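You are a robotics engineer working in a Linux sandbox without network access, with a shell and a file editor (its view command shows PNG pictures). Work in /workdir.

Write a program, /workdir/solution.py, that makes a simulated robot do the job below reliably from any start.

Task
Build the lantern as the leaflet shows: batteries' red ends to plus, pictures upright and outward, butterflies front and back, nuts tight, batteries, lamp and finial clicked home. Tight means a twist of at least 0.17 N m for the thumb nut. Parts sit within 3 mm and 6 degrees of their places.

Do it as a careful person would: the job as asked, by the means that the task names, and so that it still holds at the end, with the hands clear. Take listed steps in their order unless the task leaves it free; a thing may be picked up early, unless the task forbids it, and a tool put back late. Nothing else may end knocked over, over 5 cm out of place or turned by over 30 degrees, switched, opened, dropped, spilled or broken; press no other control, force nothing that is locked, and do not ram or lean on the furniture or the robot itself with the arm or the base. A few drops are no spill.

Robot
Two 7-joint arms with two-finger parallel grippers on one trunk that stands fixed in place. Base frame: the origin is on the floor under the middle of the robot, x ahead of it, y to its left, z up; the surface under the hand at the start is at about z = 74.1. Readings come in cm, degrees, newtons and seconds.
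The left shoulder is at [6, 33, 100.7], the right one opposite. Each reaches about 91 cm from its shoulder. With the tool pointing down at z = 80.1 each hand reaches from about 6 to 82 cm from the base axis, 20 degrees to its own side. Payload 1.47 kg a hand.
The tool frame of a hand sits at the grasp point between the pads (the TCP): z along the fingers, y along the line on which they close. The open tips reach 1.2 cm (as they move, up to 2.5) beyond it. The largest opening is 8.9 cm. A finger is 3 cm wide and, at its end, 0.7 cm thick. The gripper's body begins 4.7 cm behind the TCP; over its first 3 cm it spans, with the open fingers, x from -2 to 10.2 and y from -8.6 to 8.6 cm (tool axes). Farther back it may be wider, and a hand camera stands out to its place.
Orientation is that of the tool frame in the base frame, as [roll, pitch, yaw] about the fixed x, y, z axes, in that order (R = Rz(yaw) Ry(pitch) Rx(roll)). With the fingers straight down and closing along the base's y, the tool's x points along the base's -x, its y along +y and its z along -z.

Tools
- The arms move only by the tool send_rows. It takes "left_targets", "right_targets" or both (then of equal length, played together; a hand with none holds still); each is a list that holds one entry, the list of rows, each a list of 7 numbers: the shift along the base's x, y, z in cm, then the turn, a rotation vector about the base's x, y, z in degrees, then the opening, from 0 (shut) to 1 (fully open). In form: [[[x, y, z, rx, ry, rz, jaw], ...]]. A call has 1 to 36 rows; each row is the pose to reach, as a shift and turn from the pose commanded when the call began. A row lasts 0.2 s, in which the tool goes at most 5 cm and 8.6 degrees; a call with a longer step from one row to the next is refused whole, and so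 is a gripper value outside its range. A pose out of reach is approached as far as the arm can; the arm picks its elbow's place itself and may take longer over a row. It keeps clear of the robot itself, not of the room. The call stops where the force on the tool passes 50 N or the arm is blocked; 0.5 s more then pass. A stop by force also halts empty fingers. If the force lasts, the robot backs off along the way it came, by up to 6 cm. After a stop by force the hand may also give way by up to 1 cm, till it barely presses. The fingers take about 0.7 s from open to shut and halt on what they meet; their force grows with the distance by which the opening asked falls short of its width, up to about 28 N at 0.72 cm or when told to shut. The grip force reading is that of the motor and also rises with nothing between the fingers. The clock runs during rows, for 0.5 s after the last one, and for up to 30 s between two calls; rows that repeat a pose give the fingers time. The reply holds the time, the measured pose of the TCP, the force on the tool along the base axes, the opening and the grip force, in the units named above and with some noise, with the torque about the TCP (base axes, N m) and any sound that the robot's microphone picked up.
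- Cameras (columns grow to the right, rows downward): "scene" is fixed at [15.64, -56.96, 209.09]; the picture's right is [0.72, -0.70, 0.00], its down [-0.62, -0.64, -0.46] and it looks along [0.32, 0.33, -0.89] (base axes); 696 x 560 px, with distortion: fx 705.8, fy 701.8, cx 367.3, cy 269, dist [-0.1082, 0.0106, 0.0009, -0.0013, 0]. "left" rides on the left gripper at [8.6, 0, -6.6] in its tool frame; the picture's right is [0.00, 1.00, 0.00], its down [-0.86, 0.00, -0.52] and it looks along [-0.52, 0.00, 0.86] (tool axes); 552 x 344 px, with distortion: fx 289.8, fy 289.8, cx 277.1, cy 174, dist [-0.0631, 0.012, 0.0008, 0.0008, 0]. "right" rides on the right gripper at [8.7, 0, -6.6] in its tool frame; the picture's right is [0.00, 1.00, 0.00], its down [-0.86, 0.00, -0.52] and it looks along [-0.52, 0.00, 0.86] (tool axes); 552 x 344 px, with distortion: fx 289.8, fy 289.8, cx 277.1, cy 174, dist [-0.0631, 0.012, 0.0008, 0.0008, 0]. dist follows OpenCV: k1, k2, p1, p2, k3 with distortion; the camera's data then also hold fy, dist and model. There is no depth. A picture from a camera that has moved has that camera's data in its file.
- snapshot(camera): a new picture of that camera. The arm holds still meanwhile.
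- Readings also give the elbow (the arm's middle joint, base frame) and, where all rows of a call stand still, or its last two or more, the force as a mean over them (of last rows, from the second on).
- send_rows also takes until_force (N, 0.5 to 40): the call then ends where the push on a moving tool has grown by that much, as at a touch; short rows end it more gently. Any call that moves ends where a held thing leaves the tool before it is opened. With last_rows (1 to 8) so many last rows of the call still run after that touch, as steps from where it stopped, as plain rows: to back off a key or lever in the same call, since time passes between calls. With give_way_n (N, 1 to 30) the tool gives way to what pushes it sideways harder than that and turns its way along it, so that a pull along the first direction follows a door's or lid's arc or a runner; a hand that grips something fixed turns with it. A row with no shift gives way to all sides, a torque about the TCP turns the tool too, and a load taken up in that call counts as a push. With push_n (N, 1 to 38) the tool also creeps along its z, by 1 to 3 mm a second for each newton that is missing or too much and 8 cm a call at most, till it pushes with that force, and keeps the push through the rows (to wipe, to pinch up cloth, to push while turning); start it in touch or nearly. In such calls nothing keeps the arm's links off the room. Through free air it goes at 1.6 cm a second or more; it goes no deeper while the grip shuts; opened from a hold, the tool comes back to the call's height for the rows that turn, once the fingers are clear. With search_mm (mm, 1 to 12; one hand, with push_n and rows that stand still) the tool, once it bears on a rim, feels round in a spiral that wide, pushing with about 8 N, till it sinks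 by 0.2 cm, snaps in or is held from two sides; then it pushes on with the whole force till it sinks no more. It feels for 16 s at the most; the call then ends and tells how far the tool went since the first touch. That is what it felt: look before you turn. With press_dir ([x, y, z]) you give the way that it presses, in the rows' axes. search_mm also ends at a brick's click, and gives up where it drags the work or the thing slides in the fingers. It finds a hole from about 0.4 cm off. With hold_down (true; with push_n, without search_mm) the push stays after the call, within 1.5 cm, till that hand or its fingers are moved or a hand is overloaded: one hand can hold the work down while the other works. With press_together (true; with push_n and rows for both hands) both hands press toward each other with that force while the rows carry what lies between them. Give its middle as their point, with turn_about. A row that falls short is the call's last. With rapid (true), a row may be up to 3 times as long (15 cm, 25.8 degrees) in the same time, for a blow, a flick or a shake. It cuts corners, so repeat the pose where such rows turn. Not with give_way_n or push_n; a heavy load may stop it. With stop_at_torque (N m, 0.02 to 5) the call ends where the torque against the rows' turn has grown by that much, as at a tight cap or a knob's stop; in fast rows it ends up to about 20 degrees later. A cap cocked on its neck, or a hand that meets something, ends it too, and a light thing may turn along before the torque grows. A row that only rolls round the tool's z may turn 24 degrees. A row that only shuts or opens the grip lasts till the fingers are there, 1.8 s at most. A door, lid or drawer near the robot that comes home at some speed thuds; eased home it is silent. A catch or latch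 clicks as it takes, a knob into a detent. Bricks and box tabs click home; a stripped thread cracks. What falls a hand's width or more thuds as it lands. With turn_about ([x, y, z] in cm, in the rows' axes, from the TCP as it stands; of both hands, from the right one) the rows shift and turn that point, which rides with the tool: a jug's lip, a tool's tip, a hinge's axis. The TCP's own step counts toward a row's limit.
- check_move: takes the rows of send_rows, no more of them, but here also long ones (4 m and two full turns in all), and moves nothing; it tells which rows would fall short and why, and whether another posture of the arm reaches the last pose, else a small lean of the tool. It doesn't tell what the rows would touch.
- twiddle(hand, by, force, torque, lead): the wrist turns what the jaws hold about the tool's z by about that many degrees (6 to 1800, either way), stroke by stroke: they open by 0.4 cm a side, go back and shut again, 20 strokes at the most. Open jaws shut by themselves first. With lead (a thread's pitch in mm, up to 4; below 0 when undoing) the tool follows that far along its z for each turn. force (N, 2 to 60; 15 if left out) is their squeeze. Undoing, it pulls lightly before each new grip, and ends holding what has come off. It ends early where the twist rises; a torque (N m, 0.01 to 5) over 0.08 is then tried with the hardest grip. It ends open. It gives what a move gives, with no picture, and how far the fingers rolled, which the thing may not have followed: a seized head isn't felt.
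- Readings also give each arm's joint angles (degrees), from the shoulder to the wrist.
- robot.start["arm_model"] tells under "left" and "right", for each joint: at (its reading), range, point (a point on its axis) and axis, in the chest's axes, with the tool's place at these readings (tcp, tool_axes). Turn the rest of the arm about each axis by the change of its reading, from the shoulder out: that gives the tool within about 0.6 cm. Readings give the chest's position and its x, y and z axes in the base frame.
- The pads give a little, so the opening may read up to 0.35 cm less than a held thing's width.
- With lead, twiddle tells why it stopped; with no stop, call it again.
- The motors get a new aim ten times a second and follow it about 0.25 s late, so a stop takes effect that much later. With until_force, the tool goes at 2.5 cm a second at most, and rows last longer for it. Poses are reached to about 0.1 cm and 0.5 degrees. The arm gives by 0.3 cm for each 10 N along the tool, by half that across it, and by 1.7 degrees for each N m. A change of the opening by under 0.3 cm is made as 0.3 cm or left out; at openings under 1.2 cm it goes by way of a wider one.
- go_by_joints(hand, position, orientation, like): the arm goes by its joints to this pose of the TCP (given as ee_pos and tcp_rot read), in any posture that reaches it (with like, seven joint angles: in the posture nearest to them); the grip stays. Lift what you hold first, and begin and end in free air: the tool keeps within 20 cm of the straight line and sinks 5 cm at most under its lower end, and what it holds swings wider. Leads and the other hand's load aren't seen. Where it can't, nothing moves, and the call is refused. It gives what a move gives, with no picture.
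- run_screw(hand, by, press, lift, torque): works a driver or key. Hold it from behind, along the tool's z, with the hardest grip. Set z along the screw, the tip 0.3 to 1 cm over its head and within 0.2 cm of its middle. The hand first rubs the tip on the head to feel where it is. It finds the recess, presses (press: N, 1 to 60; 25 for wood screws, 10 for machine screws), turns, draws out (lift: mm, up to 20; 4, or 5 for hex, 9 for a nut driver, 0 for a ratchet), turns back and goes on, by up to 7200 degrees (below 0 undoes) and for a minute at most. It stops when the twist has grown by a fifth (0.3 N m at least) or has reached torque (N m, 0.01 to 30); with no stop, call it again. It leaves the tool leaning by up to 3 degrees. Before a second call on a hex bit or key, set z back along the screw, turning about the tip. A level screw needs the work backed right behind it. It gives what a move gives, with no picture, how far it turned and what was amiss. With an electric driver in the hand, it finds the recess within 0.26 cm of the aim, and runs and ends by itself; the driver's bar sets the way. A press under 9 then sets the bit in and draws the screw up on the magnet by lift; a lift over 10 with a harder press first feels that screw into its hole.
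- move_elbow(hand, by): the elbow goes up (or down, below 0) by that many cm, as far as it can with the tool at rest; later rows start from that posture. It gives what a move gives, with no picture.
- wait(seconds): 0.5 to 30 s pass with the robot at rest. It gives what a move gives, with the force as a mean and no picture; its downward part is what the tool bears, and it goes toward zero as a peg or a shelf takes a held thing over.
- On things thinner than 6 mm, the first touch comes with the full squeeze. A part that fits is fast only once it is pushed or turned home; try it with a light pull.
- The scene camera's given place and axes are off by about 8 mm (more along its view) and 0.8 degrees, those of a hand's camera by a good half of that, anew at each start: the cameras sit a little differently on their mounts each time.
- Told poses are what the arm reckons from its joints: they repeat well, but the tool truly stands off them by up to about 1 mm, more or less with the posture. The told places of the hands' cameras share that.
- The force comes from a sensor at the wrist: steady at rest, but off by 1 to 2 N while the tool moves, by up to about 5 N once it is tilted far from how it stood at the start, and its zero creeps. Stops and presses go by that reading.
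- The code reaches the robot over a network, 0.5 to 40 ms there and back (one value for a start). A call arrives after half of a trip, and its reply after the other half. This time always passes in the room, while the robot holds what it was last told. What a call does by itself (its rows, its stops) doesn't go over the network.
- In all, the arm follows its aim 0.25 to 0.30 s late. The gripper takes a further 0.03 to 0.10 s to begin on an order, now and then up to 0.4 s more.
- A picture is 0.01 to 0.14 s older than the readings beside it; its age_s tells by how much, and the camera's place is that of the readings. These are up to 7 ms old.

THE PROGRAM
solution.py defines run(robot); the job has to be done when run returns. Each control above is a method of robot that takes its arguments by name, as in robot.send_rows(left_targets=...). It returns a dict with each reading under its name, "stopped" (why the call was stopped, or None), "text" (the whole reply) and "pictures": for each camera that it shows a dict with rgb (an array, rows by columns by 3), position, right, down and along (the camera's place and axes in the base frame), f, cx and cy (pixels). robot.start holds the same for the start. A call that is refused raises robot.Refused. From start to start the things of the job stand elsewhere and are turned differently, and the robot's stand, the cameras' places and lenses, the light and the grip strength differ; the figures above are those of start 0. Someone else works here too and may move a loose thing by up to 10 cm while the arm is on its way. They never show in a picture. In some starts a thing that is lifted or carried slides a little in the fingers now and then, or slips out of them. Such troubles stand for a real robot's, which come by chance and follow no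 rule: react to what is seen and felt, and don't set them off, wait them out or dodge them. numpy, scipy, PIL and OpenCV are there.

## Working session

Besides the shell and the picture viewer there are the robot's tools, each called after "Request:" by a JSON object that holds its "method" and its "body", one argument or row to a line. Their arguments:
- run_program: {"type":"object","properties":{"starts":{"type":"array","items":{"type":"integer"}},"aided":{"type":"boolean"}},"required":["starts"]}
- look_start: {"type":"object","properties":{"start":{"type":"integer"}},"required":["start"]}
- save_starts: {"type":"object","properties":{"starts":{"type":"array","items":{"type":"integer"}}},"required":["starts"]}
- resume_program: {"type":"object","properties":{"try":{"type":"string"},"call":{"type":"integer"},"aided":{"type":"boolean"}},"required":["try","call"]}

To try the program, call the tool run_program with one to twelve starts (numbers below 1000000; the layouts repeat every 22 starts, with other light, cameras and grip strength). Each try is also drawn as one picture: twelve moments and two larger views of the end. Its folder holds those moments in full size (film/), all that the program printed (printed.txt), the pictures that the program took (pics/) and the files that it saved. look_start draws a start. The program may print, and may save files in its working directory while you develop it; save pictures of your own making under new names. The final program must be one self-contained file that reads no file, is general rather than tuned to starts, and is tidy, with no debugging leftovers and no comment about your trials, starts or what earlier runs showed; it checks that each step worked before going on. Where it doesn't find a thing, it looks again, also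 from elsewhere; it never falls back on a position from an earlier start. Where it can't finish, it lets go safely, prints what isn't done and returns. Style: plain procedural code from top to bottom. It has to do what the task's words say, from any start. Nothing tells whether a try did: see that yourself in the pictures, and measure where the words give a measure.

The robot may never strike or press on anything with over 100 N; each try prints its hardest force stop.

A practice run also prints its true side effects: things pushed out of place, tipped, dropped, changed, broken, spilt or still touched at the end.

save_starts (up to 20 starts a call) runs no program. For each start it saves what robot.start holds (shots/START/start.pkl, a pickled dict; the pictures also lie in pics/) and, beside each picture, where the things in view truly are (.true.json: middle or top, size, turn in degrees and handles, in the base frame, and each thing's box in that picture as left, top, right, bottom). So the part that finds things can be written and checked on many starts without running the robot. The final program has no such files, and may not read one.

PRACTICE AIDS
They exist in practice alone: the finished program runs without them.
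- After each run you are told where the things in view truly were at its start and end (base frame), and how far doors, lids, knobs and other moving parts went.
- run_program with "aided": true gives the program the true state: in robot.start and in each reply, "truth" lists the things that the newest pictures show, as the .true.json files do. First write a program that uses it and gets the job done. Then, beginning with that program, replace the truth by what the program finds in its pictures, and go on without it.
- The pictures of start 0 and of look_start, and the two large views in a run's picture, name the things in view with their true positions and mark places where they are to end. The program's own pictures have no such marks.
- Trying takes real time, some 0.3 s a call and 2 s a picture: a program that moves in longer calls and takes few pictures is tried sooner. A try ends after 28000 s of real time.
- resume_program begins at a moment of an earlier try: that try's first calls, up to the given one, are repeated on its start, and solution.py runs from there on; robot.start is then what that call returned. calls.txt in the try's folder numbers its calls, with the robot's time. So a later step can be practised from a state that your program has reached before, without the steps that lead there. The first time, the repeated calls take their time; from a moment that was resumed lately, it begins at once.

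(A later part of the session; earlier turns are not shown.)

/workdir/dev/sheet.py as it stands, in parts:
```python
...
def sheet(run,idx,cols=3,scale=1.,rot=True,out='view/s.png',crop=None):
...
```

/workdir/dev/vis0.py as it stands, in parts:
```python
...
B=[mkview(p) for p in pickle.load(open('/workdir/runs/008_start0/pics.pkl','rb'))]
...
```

```bash
cd /workdir && cat dev/xlib.py dev/vis0.py dev/sheet.py dev/lay.py && sed -n '/^def run/,$p' solution.py
```

```text
import pickle, time
S={}
DOWN=turn(Y,180)
def tool(p,yaw=0,pitch=0): return shift(*p)@turn(Z,yaw)@turn(Y,-pitch)@DOWN
def init(robot):
    S['robot']=robot; S['last']=robot.start; S['pics']=[]
    for h in HANDS: S[h]=dict(jaw=min(1,robot.start[h+'_opening']/8.88),arm=read_arm(robot.start,h))
def pose(h):
    r=S['last']; T=shift(*r[h+'_ee_pos']); T[:3,:3]=Rotation.from_euler('xyz',r[h+'_tcp_rot'],degrees=True).as_matrix(); return T
def show(h,tag=''):
    r=S['last']; extra=[l for l in r['text'].split('\n') if not l.startswith(('left_','right_','chest','time_s')) and 'joints allow' not in l]
    print(tag,r['time_s'],r[h+'_ee_pos'],r[h+'_tcp_rot'],'F',r[h+'_force'],'T',r[h+'_wrist_torque'],'o',r[h+'_opening'],r[h+'_grip_force'],*extra)
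def go(h,T=None,jaw=None,step=4.,ang=8.,hold=0,**kw):
    st=S[h]; jaw=st['jaw'] if jaw is None else jaw
    while True:
        d=np.zeros(6) if T is None else step_between(pose(h),T)
        n=max(1,int(np.ceil(max(length(d[:3])/step,length(d[3:])/ang)))); m=min(n,36-hold)
        rows=[[*(d*i/n),jaw] for i in range(1,m+1)]; rows+=[rows[-1]]*hold
        r=S['robot'].send_rows(**{h+'_targets':[[[float(x) for x in row] for row in rows]]},**kw)
        S['last']=r; st['jaw']=jaw
        if r['stopped'] or 'out of reach' in r['text'] or m==n: return r
def by(h,x=0,y=0,z=0,**kw): return go(h,shift(x,y,z)@pose(h),**kw)
def swing(h,T):
    Q=postures(S[h]['arm'],T)
    if not len(Q): print('no ik'); return False
    try: S['last']=S['robot'].go_by_joints(hand=h,position=T[:3,3].tolist(),orientation=Rotation.from_matrix(T[:3,:3]).as_euler('xyz',degrees=True).tolist(),like=Q[0].tolist())
    except S['robot'].Refused as e: print('refused',e); return False
    0 and print('   swing',S['last']['time_s'],Q[0].round().tolist(),(np.array(S['last'][h+'_joint angles'])-Q[0]).round().tolist(),step_between(pose(h),T).round(2).tolist())
    return True
def over(h,T,safe=94):
    c=pose(h)
    if c[2,3]<safe-.5: by(h,z=safe-c[2,3])
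    if not swing(h,shift(z=max(0,safe-T[2,3]))@T): return False
    if T[2,3]<safe: go(h,T,step=2.5,hold=1)
    return True
def snap(h,tag=''):
    r=S['robot'].snapshot(camera=h); pic=dict(r['pictures'][h]); pic['tag']=tag; pic['truth']=r.get('truth'); pic['hand']=h
    pic['tools']={k:pose(k) for k in HANDS}; pic['openings']={k:S['last'][k+'_opening'] for k in HANDS}
    S['pics'].append(pic); return pic
def save(): pickle.dump(S['pics'],open('pics.pkl','wb'))
CAMP=np.array([8.65,0,-6.6]); CAMA=np.array([-0.516,0,0.857])
def view(h,target,dist,yaw,pitch,tag=''):
    if over(h,tool(target,yaw,pitch)@shift(*(-CAMA*dist-CAMP))): return snap(h,tag)
import pickle,time,sys
exec(open('/workdir/src/10_basics.py').read());exec(open('/workdir/src/20_shapes.py').read())
np.set_printoptions(precision=3,suppress=True,linewidth=200)
from scipy.optimize import least_squares
CAL={'left':np.eye(4),'right':np.eye(4)}
def mkview(p):
    C=shift(*p['position']);C[:3,:3]=Rotation.from_matrix(np.array([p['right'],p['down'],p['along']]).T).as_matrix()
    h=p.get('hand','right')
    if 'tools' in p: T=p['tools'][h]; o=p['openings'][h]
    else: T=shift(*p['tcp'][0]);T[:3,:3]=p['tcp'][1]; o=p.get('opening',8.88)
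    return dict(image=p['rgb'].astype('f4'),told=C,hand=h,tool=T,opening=o,lens=(p['f'],p['fy'],p['cx'],p['cy'],*p['dist'][:4]),tag=p['tag'])
def camera(v): return v['told']@CAL[v['hand']]
def pixels(v,pts,cam=None):
    fx,fy,cx,cy,k1,k2,p1,p2=v['lens']
    c=apply(inverse(camera(v) if cam is None else cam),pts); d=np.maximum(c[...,2],.1); x=c[...,0]/d;y=c[...,1]/d;r2=np.minimum(x*x+y*y,3);g=1+k1*r2+k2*r2*r2
    return np.stack([fx*(x*g+2*p1*x*y+p2*(r2+2*x*x))+cx,fy*(y*g+p1*(r2+2*y*y)+2*p2*x*y)+cy],-1)
def ray(v,uv):
    fx,fy,cx,cy,*d=v['lens'];n=cv2.undistortPoints(np.array(uv,float).reshape(-1,1,2),np.array([[fx,0,cx],[0,fy,cy],[0,0,1]]),np.array(d)).reshape(-1,2)
    return np.c_[n,np.ones(len(n))]@camera(v)[:3,:3].T
def sample(img,uv): return cv2.remap(img,uv[...,0].astype('f4'),uv[...,1].astype('f4'),cv2.INTER_CUBIC,borderMode=cv2.BORDER_REPLICATE)
def tipz(w): return -3+np.sqrt(5.5**2-(w/2-.9)**2)
def fingers(w):
    t=tipz(w);return join(*[block(-1.55,1.55,*sorted([s*w/2,s*(w/2+.65)]),t-4,t) for s in(1,-1)],*[block(-1.3,1.3,*sorted([s*(w/2+.2),s*(w/2+1.35)]),t-4,t-1) for s in(1,-1)],*[block(-1.4,1.4,*sorted([s*(w/2-.2),s*(w/2+3.5)]),t-8,t-3.6) for s in(1,-1)])
def visible(v,shape,pose,occ=True):
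    eye=apply(inverse(pose),camera(v)[:3,3]);E=edges_seen_from(shape,eye)
    ok=~hidden_by(shape,E[:,:3],eye,-.03);W=apply(pose,E[:,:3]);uv=pixels(v,W)
    ok&=(uv>4).all(1)&(uv<[547,339]).all(1)
    if occ: iT=inverse(v['tool']);ok&=~hidden_by(fingers(v['opening']),apply(iT,W),apply(iT,camera(v)[:3,3]),.25)
    return W[ok],E[ok,3:]@pose[:3,:3].T
def match(v,shape,pose,R,occ=True):
    W,Tn=visible(v,shape,pose,occ)
    if len(W)==0: return np.zeros((0,2)),np.zeros((0,2)),np.zeros(0)
    uv=pixels(v,W);t=unit(pixels(v,W+.02*Tn)-uv);n=t[:,::-1]*[1,-1]
    o=np.arange(-R-1,R+1.01,.25)
    pr=sum(sample(v['image'],uv[:,None]+n[:,None]*o[:,None]+k*t[:,None]) for k in(-1,0,1))/3
    g=length(pr[:,6:]-pr[:,:-6]);o=o[3:-3]
    pk=(g[:,1:-1]>=g[:,2:])&(g[:,1:-1]>g[:,:-2]);sc=pk*g[:,1:-1]*np.exp(-.5*(o[1:-1]/(.6*R))**2);k=sc.argmax(1)+1;i=np.arange(len(k))
    a,b,c=g[i,k-1],g[i,k],g[i,k+1];off=o[k]+.25*.5*(a-c)/np.minimum(a-2*b+c,-1e-6);ok=(sc.max(1)>0)&(b>6)
    return (uv+n*off[:,None])[ok],n[ok],(b/(b+15))[ok]
def gfit(model,x0,radii=(6,4,2.5,1.5,1.5),prior=None,occ=True,verbose=True):
    """model(x)-> list of (view,shape,pose); may set CAL. generic numeric fit via nearest-edge distance"""
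    from scipy.spatial import cKDTree
    x=np.array(x0,float);xs=x.copy()
    for R in radii:
        M=[match(v,s,p,R,occ) for v,s,p in model(x)]
        def geo(x):
            out=[]
            for v,s,p in model(x):
                E=edges_seen_from(s,apply(inverse(p),camera(v)[:3,3]));W=apply(p,E[:,:3]);uv=pixels(v,W);t=unit(pixels(v,W+.02*E[:,3:]@p[:3,:3].T)-uv);out.append((E[:,:3],uv,t))
            return out
        anchors=[]
        for (v,s,p),(m,n,w) in zip(model(x),M):
            W,Tn=visible(v,s,p,occ)
            if len(m)==0: anchors.append(None);continue
            uv=pixels(v,W);t=unit(pixels(v,W+.02*Tn)-uv)
            j=cKDTree(np.c_[uv,20*t]).query(np.c_[m,20*(n*[1,-1])[:,::-1]])[1];anchors.append(np.c_[apply(inverse(p),W[j]),t[j]])
        def res(x):
            r=[]
            for (E,uv,t),(m,n,w),a in zip(geo(x),M,anchors):
                if a is None: continue
                j=cKDTree(np.c_[E,t]).query(a)[1];r.append(((m-uv[j])*(t[j][:,::-1]*[1,-1])).sum(1))
            return np.concatenate(r)
        w0=np.concatenate([m[2] for m in M]);r=res(x);J=np.stack([(res(x+1e-4*e)-r)/1e-4 for e in np.eye(len(x))],1);J=np.clip(J,-200,200)
        d=np.zeros(len(x));L=np.diag(1/np.array(prior if prior is not None else np.ones(len(x))*3)**2)
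        for sg in np.linspace(R/2,max(R/5,.35),6):
            w=w0/(1+((r+J@d)/sg)**2)**2;H=J.T@(J*w[:,None])+L;d=-np.linalg.solve(H,J.T@(w*r)+L@(x-xs))
        x=x+d
    e=r+J@d
    if verbose: print('n',len(e),'med',np.median(abs(e)).round(3),'inl',(abs(e)<.6).mean().round(2))
    model(x);return x
def draw(items,out='view/s.png',cols=3,size=600,occ=True):
    ims=[]
    for v,s,p in items:
        uv=pixels(v,visible(v,s,p,occ)[0]);c=(uv.min(0)+uv.max(0))/2;r=(uv.max(0)-uv.min(0)).max()/2+10;k=size/2/r
        im=cv2.warpAffine(v['image'][:,:,::-1],np.array([[k,0,size/2-k*c[0]],[0,k,size/2-k*c[1]]]),(size,size),flags=cv2.INTER_CUBIC)
        im=(255*(im.clip(0,255)/255)**.7).astype('u1')
        for q in (uv-c)*k+size/2: cv2.circle(im,tuple(np.round(q).astype(int).tolist()),1,(0,255,0),-1)
        ims.append(im)
    while len(ims)%cols: ims.append(ims[0]*0)
    cv2.imwrite('/workdir/'+out,np.vstack([np.hstack(ims[i:i+cols]) for i in range(0,len(ims),cols)]))
A=[mkview(p) for p in pickle.load(open('/workdir/runs/005_start0/pics.pkl','rb'))[:46]]
B=[mkview(p) for p in pickle.load(open('/workdir/runs/008_start0/pics.pkl','rb'))]
def P(x,y,z,yaw): return shift(x,y,z)@turn(Z,yaw)
import os
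if os.path.exists('/workdir/dev/cal0.pkl'): CAL.update(pickle.load(open('/workdir/dev/cal0.pkl','rb')))
import pickle,cv2,numpy as np,sys
def sheet(run,idx,cols=3,scale=1.,rot=True,out='view/s.png',crop=None):
    P=pickle.load(open(f'/workdir/runs/{run}/pics.pkl','rb'))
    ims=[]
    for i in idx:
        im=P[i]['rgb'][:,:,::-1]
        if im.shape[0]!=344: im=cv2.resize(im,(552,344))
        elif rot: im=im[::-1,::-1]
        if crop: im=im[crop[1]:crop[3],crop[0]:crop[2]]
        im=cv2.resize(im,None,fx=scale,fy=scale,interpolation=cv2.INTER_CUBIC)
        cv2.putText(im,f"{i} {P[i]['tag']}",(5,15),0,.5,(0,255,255),1); ims.append(im)
    while len(ims)%cols: ims.append(ims[0]*0)
    cv2.imwrite('/workdir/'+out,np.vstack([np.hstack(ims[i:i+cols]) for i in range(0,len(ims),cols)]))
import json,collections,numpy as np
def truth(s):
    T={}
    for c in ('scene','left','right'):
        for t in json.load(open(f'/workdir/shots/{s}/pics/000_{c}.true.json'))['things']:
            T[(t['name'],tuple(t['centre']))]=t
    return list(T.values())
if __name__=='__main__':
    A=collections.defaultdict(list)
    for s in range(40):
        for t in truth(s): A[t['name']].append((s,t))
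    for n,L in A.items():
        C=np.array([t['centre'] for s,t in L])
        print(n,len(L),C.min(0),C.max(0),set(tuple(t['size']) for s,t in L),set(t['tilt'] for s,t in L),set(k for s,t in L for k in t)-{'name','centre','size','yaw','tilt','foot_top_z','box'})
    for s,t in A['lantern base']: print(s,t['centre'],t['yaw'],t['foot_top_z'],end=' | ')
def run(robot):
    init(robot)
    try: main()
    finally: save()
def main():
    b=[t for t in S['robot'].start['truth'] if t['name']=='lantern base'][0]['centre']
    swing('left',tool([30,42,108],30))
    for h,s in (('right',1),('left',-1)):
        sh=S[h]['arm']['points'][0]
        for az,r,pitch in ((-5,36,-15),(-5,57,-5),(18,57,-5),(38,57,-5),(42,40,-15),(18,36,-15)):
            a=np.radians(az*s)
            if swing(h,tool([sh[0]+r*np.cos(a),sh[1]+r*np.sin(a),104.5],s*(az-20),pitch)): snap(h,'survey')
        az=heading(np.array(b)-sh)
        for k,p in ((30,10),(120,0),(210,-10),(300,0)):
            T=tool([b[0],b[1],b[2]-3],az-s*k,p)@shift(*(-CAMA*26-CAMP))
            if over(h,T): snap(h,'cal')
        by(h,z=8); swing(h,tool([30,-s*42,108],-s*30))
```

```bash
cd /workdir && python -c "
import sys; sys.path.insert(0,'dev')
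from sheet import *
P=pickle.load(open('runs/009_start2/pics.pkl','rb'))
idx=[i for i,p in enumerate(P) if p['tag']=='survey']
sheet('009_start2',idx,3,1.0)
print(P[0]['truth'][0])
"
```

```text
{'name': 'lantern base', 'centre': [65.7, -3.4, 80.7], 'size': [13.6, 13.6, 12.8], 'yaw': -83.0, 'tilt': 0, 'foot_top_z': [74.3, 87.2]}
```

View /workdir/view/s.png

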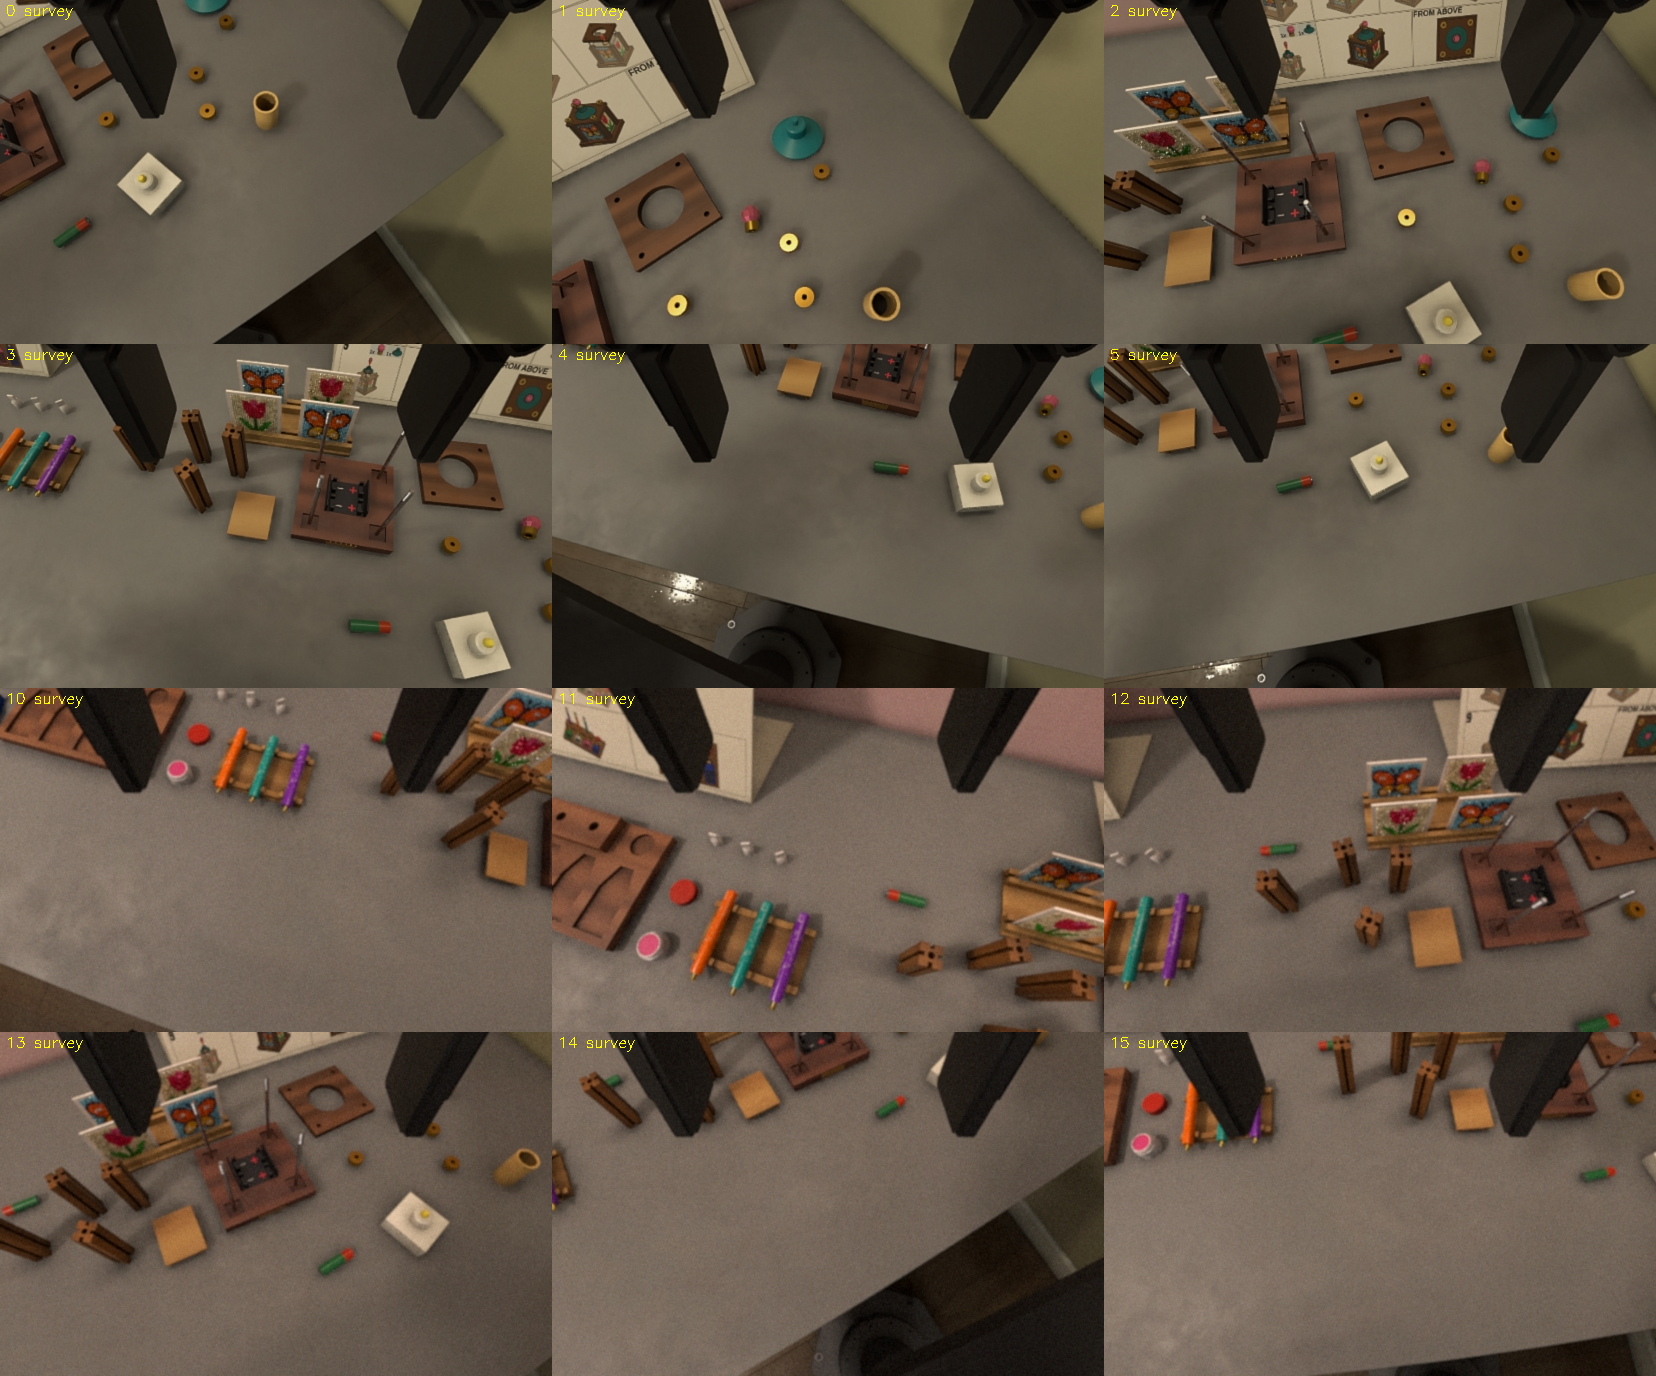

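```bash
cd /workdir && cat > dev/data.py <<'E'
import pickle,glob,numpy as np
def pics(s): return pickle.load(open(f'/workdir/runs/{"009" if s<11 else "010"}_start{s}/pics.pkl','rb'))
def things(P):
    T=[]
    for p in P:
        for t in p['truth'] or []:
            if not any(u['name']==t['name'] and np.linalg.norm(np.subtract(u['centre'],t['centre']))<.8 for u in T): T.append(t)
    return T
E
python - <<'E'
import sys,collections; sys.path.insert(0,'dev')
from data import *
A=collections.defaultdict(list);ALL={}
for s in range(22):
    T=things(pics(s));ALL[s]=T
    for t in T: A[t['name']].append((s,t))
pickle.dump(ALL,open('dev/truth22.pkl','wb'))
for n,L in A.items():
    C=np.array([t['centre'] for s,t in L])
    print(n,len(L),C.min(0),C.max(0),collections.Counter((tuple(t['size']),t['tilt']) for s,t in L), set(k for s,t in L for k in t)-{'name','centre','size','yaw','tilt','foot_top_z','box'})
for s in (0,1):
  print(s,[(t['name'][-8:],t['centre'][:2],t['yaw']) for t in ALL[s] if t['centre'][1]<42])
E
```

```text
lantern base 22 [ 38.8 -26.1  79.4] [65.7 29.2 81.3] Counter({((13.6, 13.6, 12.8), 0): 22}) set()
amber shade 22 [ 38.3 -49.9  75.6] [73.8  4.5 77.5] Counter({((3.2, 3.2, 5.2), 0): 22}) set()
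grooved post 88 [43.9  1.7 77.6] [74.3 38.1 79.5] Counter({((2.2, 2.2, 9.2), 0): 88}) set()
butterfly panel 44 [ 67.  -13.4  78. ] [86.1 28.2 79.8] Counter({((7.8, 0.4, 8.7), 2): 44}) set()
tulip panel 44 [ 65.5 -14.5  78. ] [84.2 25.6 79.8] Counter({((7.8, 0.4, 8.7), 2): 44}) set()
top frame 22 [ 42.5 -35.6  73.5] [83.4  2.2 75.4] Counter({((12.0, 12.0, 1.0), 0): 22}) set()
lantern roof 22 [ 43.7 -53.4  75.5] [ 79.7 -17.5  77.4] Counter({((7.6, 7.6, 5.0), 0): 22}) set()
battery 44 [ 37.9 -23.4  73.7] [87.  42.2 75.6] Counter({((5.0, 1.4, 1.4), 0): 44}) set()
lamp unit 22 [ 36.1 -55.8  75.4] [71.3  6.3 77.3] Counter({((6.3, 5.8, 4.8), 0): 22}) set()
thumb nut 32 [ 41.8 -40.   73.7] [67.8 -9.1 75.6] Counter({((2.3, 2.3, 1.4), 0): 32}) set()
crystal finial 2 [ 66.2 -34.6  75. ] [ 76.  -26.5  75.7] Counter({((2.4, 2.4, 3.3), 0): 2}) set()
0 [('ern base', [39.8, -11.0], -8.0), ('er shade', [60.8, -4.4], 40.0), ('ved post', [47.6, 11.7], -132.0), ('ved post', [43.9, 1.9], -79.0), ('ved post', [68.8, 16.2], -118.0), ('ved post', [59.8, 9.3], -66.0), ('ly panel', [70.5, -13.4], -82.0), ('ip panel', [69.0, -2.9], -82.0), ('ly panel', [75.6, -2.0], -82.0), ('ip panel', [77.1, -12.5], -82.0), ('op frame', [74.0, -27.2], -81.0), ('ern roof', [58.8, -53.4], -139.0), ('battery', [83.4, 9.9], 63.0), ('battery', [58.1, -16.0], 137.0), ('amp unit', [71.3, -40.6], 99.0), ('humb nut', [51.4, -29.4], -73.0)]
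1 [('ern base', [51.6, -2.2], 155.0), ('er shade', [64.3, 4.5], 171.0), ('ved post', [49.6, 10.3], -86.0), ('ved post', [53.5, 29.6], -78.0), ('ved post', [48.7, 23.6], -64.0), ('ved post', [57.9, 32.7], -42.0), ('ly panel', [72.6, 14.6], -62.0), ('ip panel', [67.7, 24.0], -62.0), ('ly panel', [73.6, 27.1], -62.0), ('ip panel', [78.5, 17.7], -62.0), ('op frame', [81.8, -16.3], -85.0), ('ern roof', [78.2, -37.1], -120.0), ('battery', [42.0, 26.3], 115.0), ('battery', [49.5, 16.0], -73.0), ('amp unit', [54.8, -23.4], 0.0), ('humb nut', [67.8, -14.5], -157.0)]
```

```bash
cd /workdir && python - <<'E'
import sys,cv2; sys.path.insert(0,'dev')
from data import *
ims=[]
for s in range(22):
    P=[p for p in pics(s) if p['tag']=='survey']
    p=P[2] if s%2 else P[9]
    im=cv2.resize(p['rgb'][::-1,::-1,::-1],None,fx=.72,fy=.72,interpolation=cv2.INTER_AREA);cv2.putText(im,str(s),(5,18),0,.6,(0,255,255),1);ims.append(im)
while len(ims)%4: ims.append(ims[0]*0)
cv2.imwrite('view/s.png',np.vstack([np.hstack(ims[i:i+4]) for i in range(0,len(ims),4)]))
E
```

```text
(no output)
```

View /workdir/view/s.png

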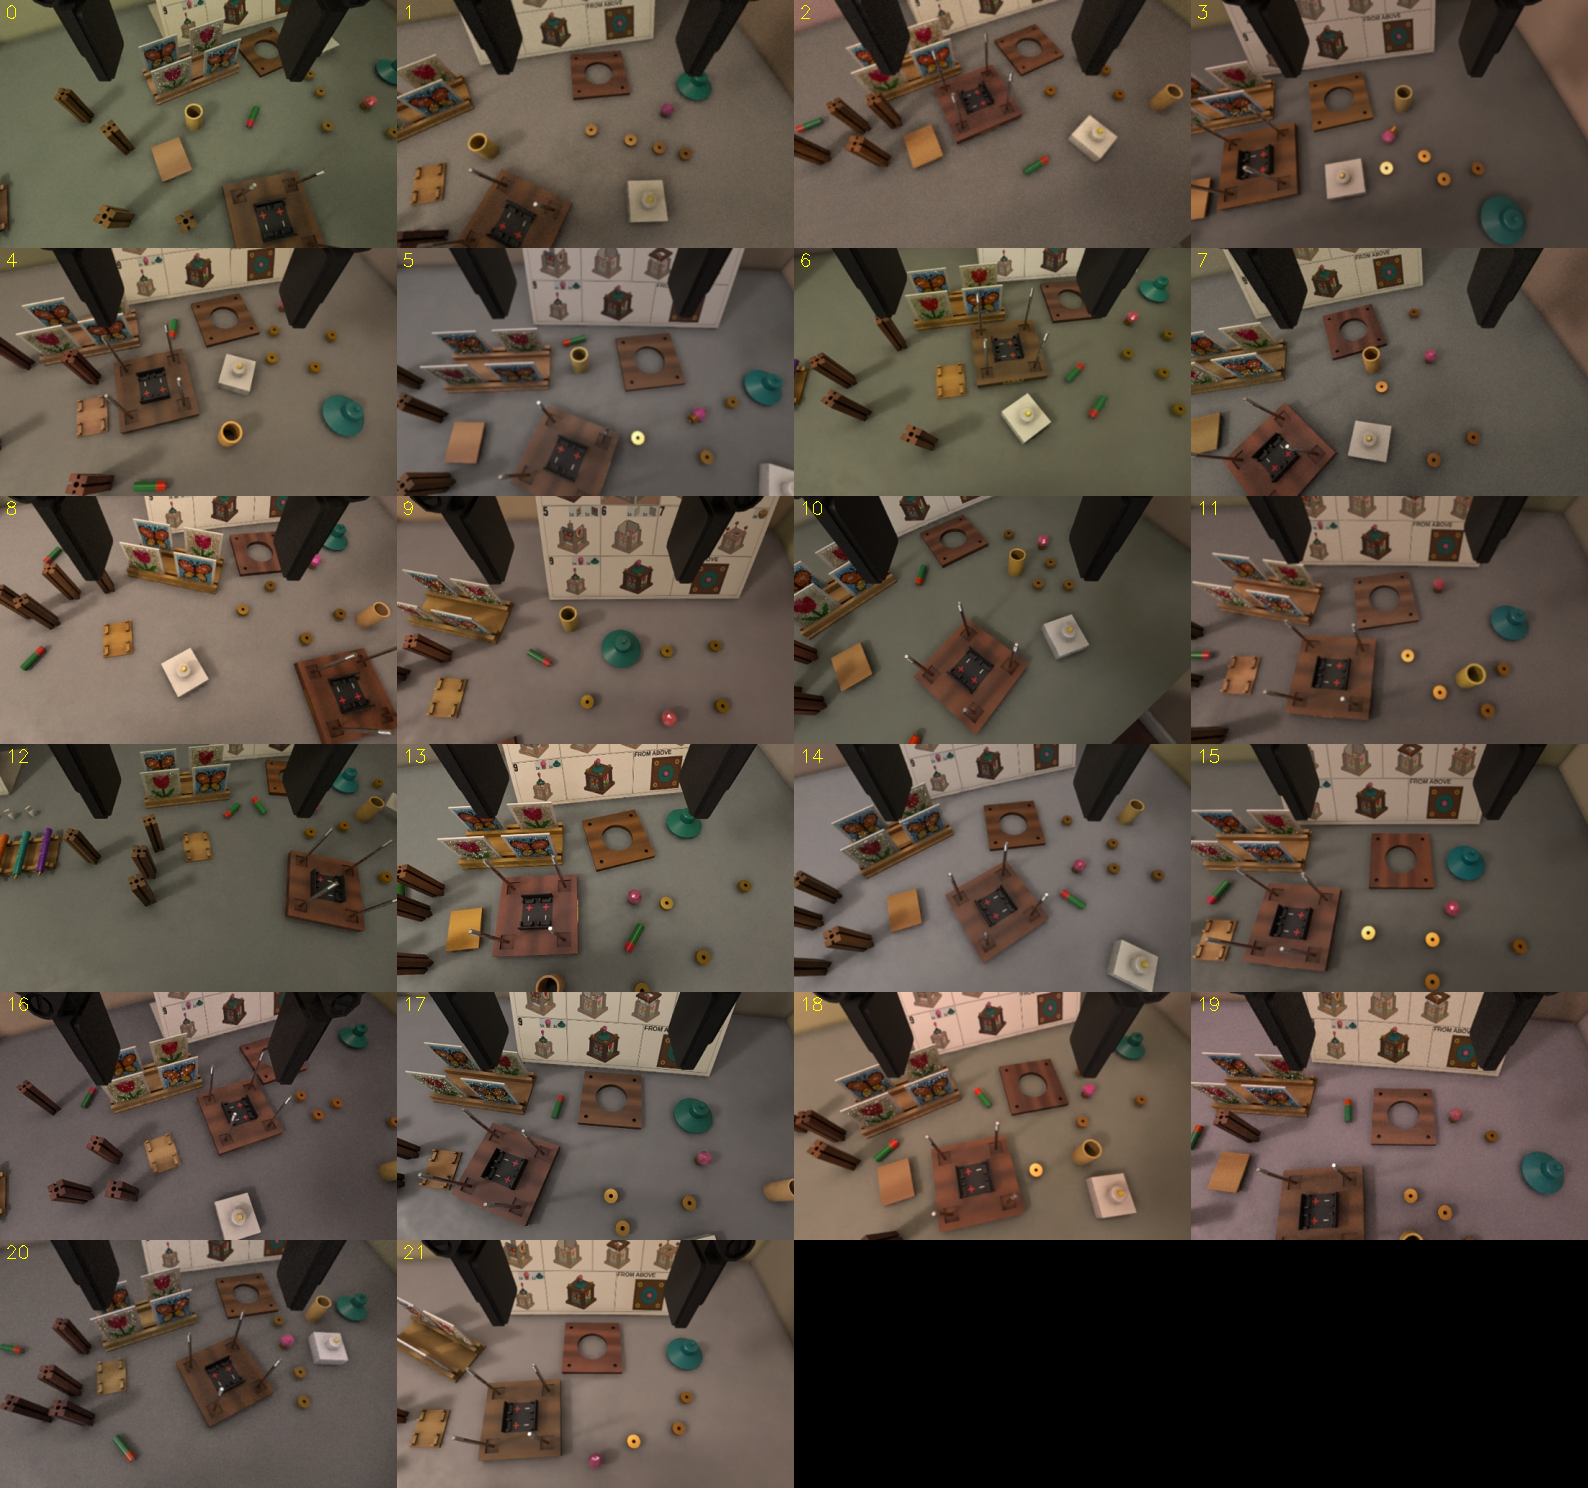

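```bash
cd /workdir
python - <<'E'
import pickle,cv2,numpy as np
A=pickle.load(open('runs/005_start0/pics.pkl','rb'));B=pickle.load(open('runs/008_start0/pics.pkl','rb'))
def f(p,g=.55): return cv2.resize((255*(p['rgb'][::-1,::-1,::-1]/255.)**g).astype('u1'),None,fx=1.5,fy=1.5,interpolation=cv2.INTER_CUBIC)
cv2.imwrite('view/s.png',np.vstack([np.hstack([f(B[16]),f(B[21])]),np.hstack([f(A[10]),f(A[11])]),np.hstack([f(B[24],.8),f(A[32],.8)])]))
print([(i,B[i]['openings']['left']) for i in range(16,24)])
E
cat dev/g_base.py | head -40
```

```text
[(16, 8.88), (17, 7.08), (18, 5.28), (19, 3.6), (20, 2.2), (21, 1.27), (22, 0.0), (23, 8.88)]
exec(open('dev/vis0.py').read())
def base(h=1.4,a=4.7,s=1.16,hx=2.9,hy=2.6,hh=1.5,rr=.25,top=12.85,px=1,py=1.4,half=6.8):
    parts=[block(-half,half,-half,half,-h,0),outline(rectangle(-hx,hx,-hy,hy),0)]
    for sx in(1,-1):
        parts.append(block(*sorted([sx*hx,sx*(hx-.25)]),-hy,hy,0,hh))
        for sy in(1,-1):
            parts+=[outline(rectangle(-s,s,-s,s)+[sx*a,sy*a],0),lathe([(rr,0.5),(rr,top-1.4)],sx*a,sy*a,[])]
    return join(*parts)
V=A[:14]
def m(x):
    CAL['right']=from_step(x[:6]);s=base(*x[10:]);return [(v,s,P(*x[6:10])) for v in V]
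x=gfit(m,[0]*6+[39.8,-11,75.5,-8],radii=(8,6,4,2))
print(x)
x=gfit(m,list(x)+[1.4,4.7,1.16,2.9,2.6,1.5,.25],radii=(4,3,2,1.5,1.5));print(x)
draw(m(x)[:1]+m(x)[9:11])
sh=base(*x[10:])
for v in V: print(gfit(lambda y:[(v,sh,P(*y))],x[6:10],radii=(2,1.5),verbose=False)-x[6:10])
def m2(y):
    CAL['left']=from_step(y[:6]);return [(v,sh,P(*y[6:10])) for v in B[7:11]]
print(gfit(m2,[0]*6+list(x[6:10]),radii=(8,6,4,2,1.5)))
pickle.dump(CAL,open('dev/cal0.pkl','wb'))
```

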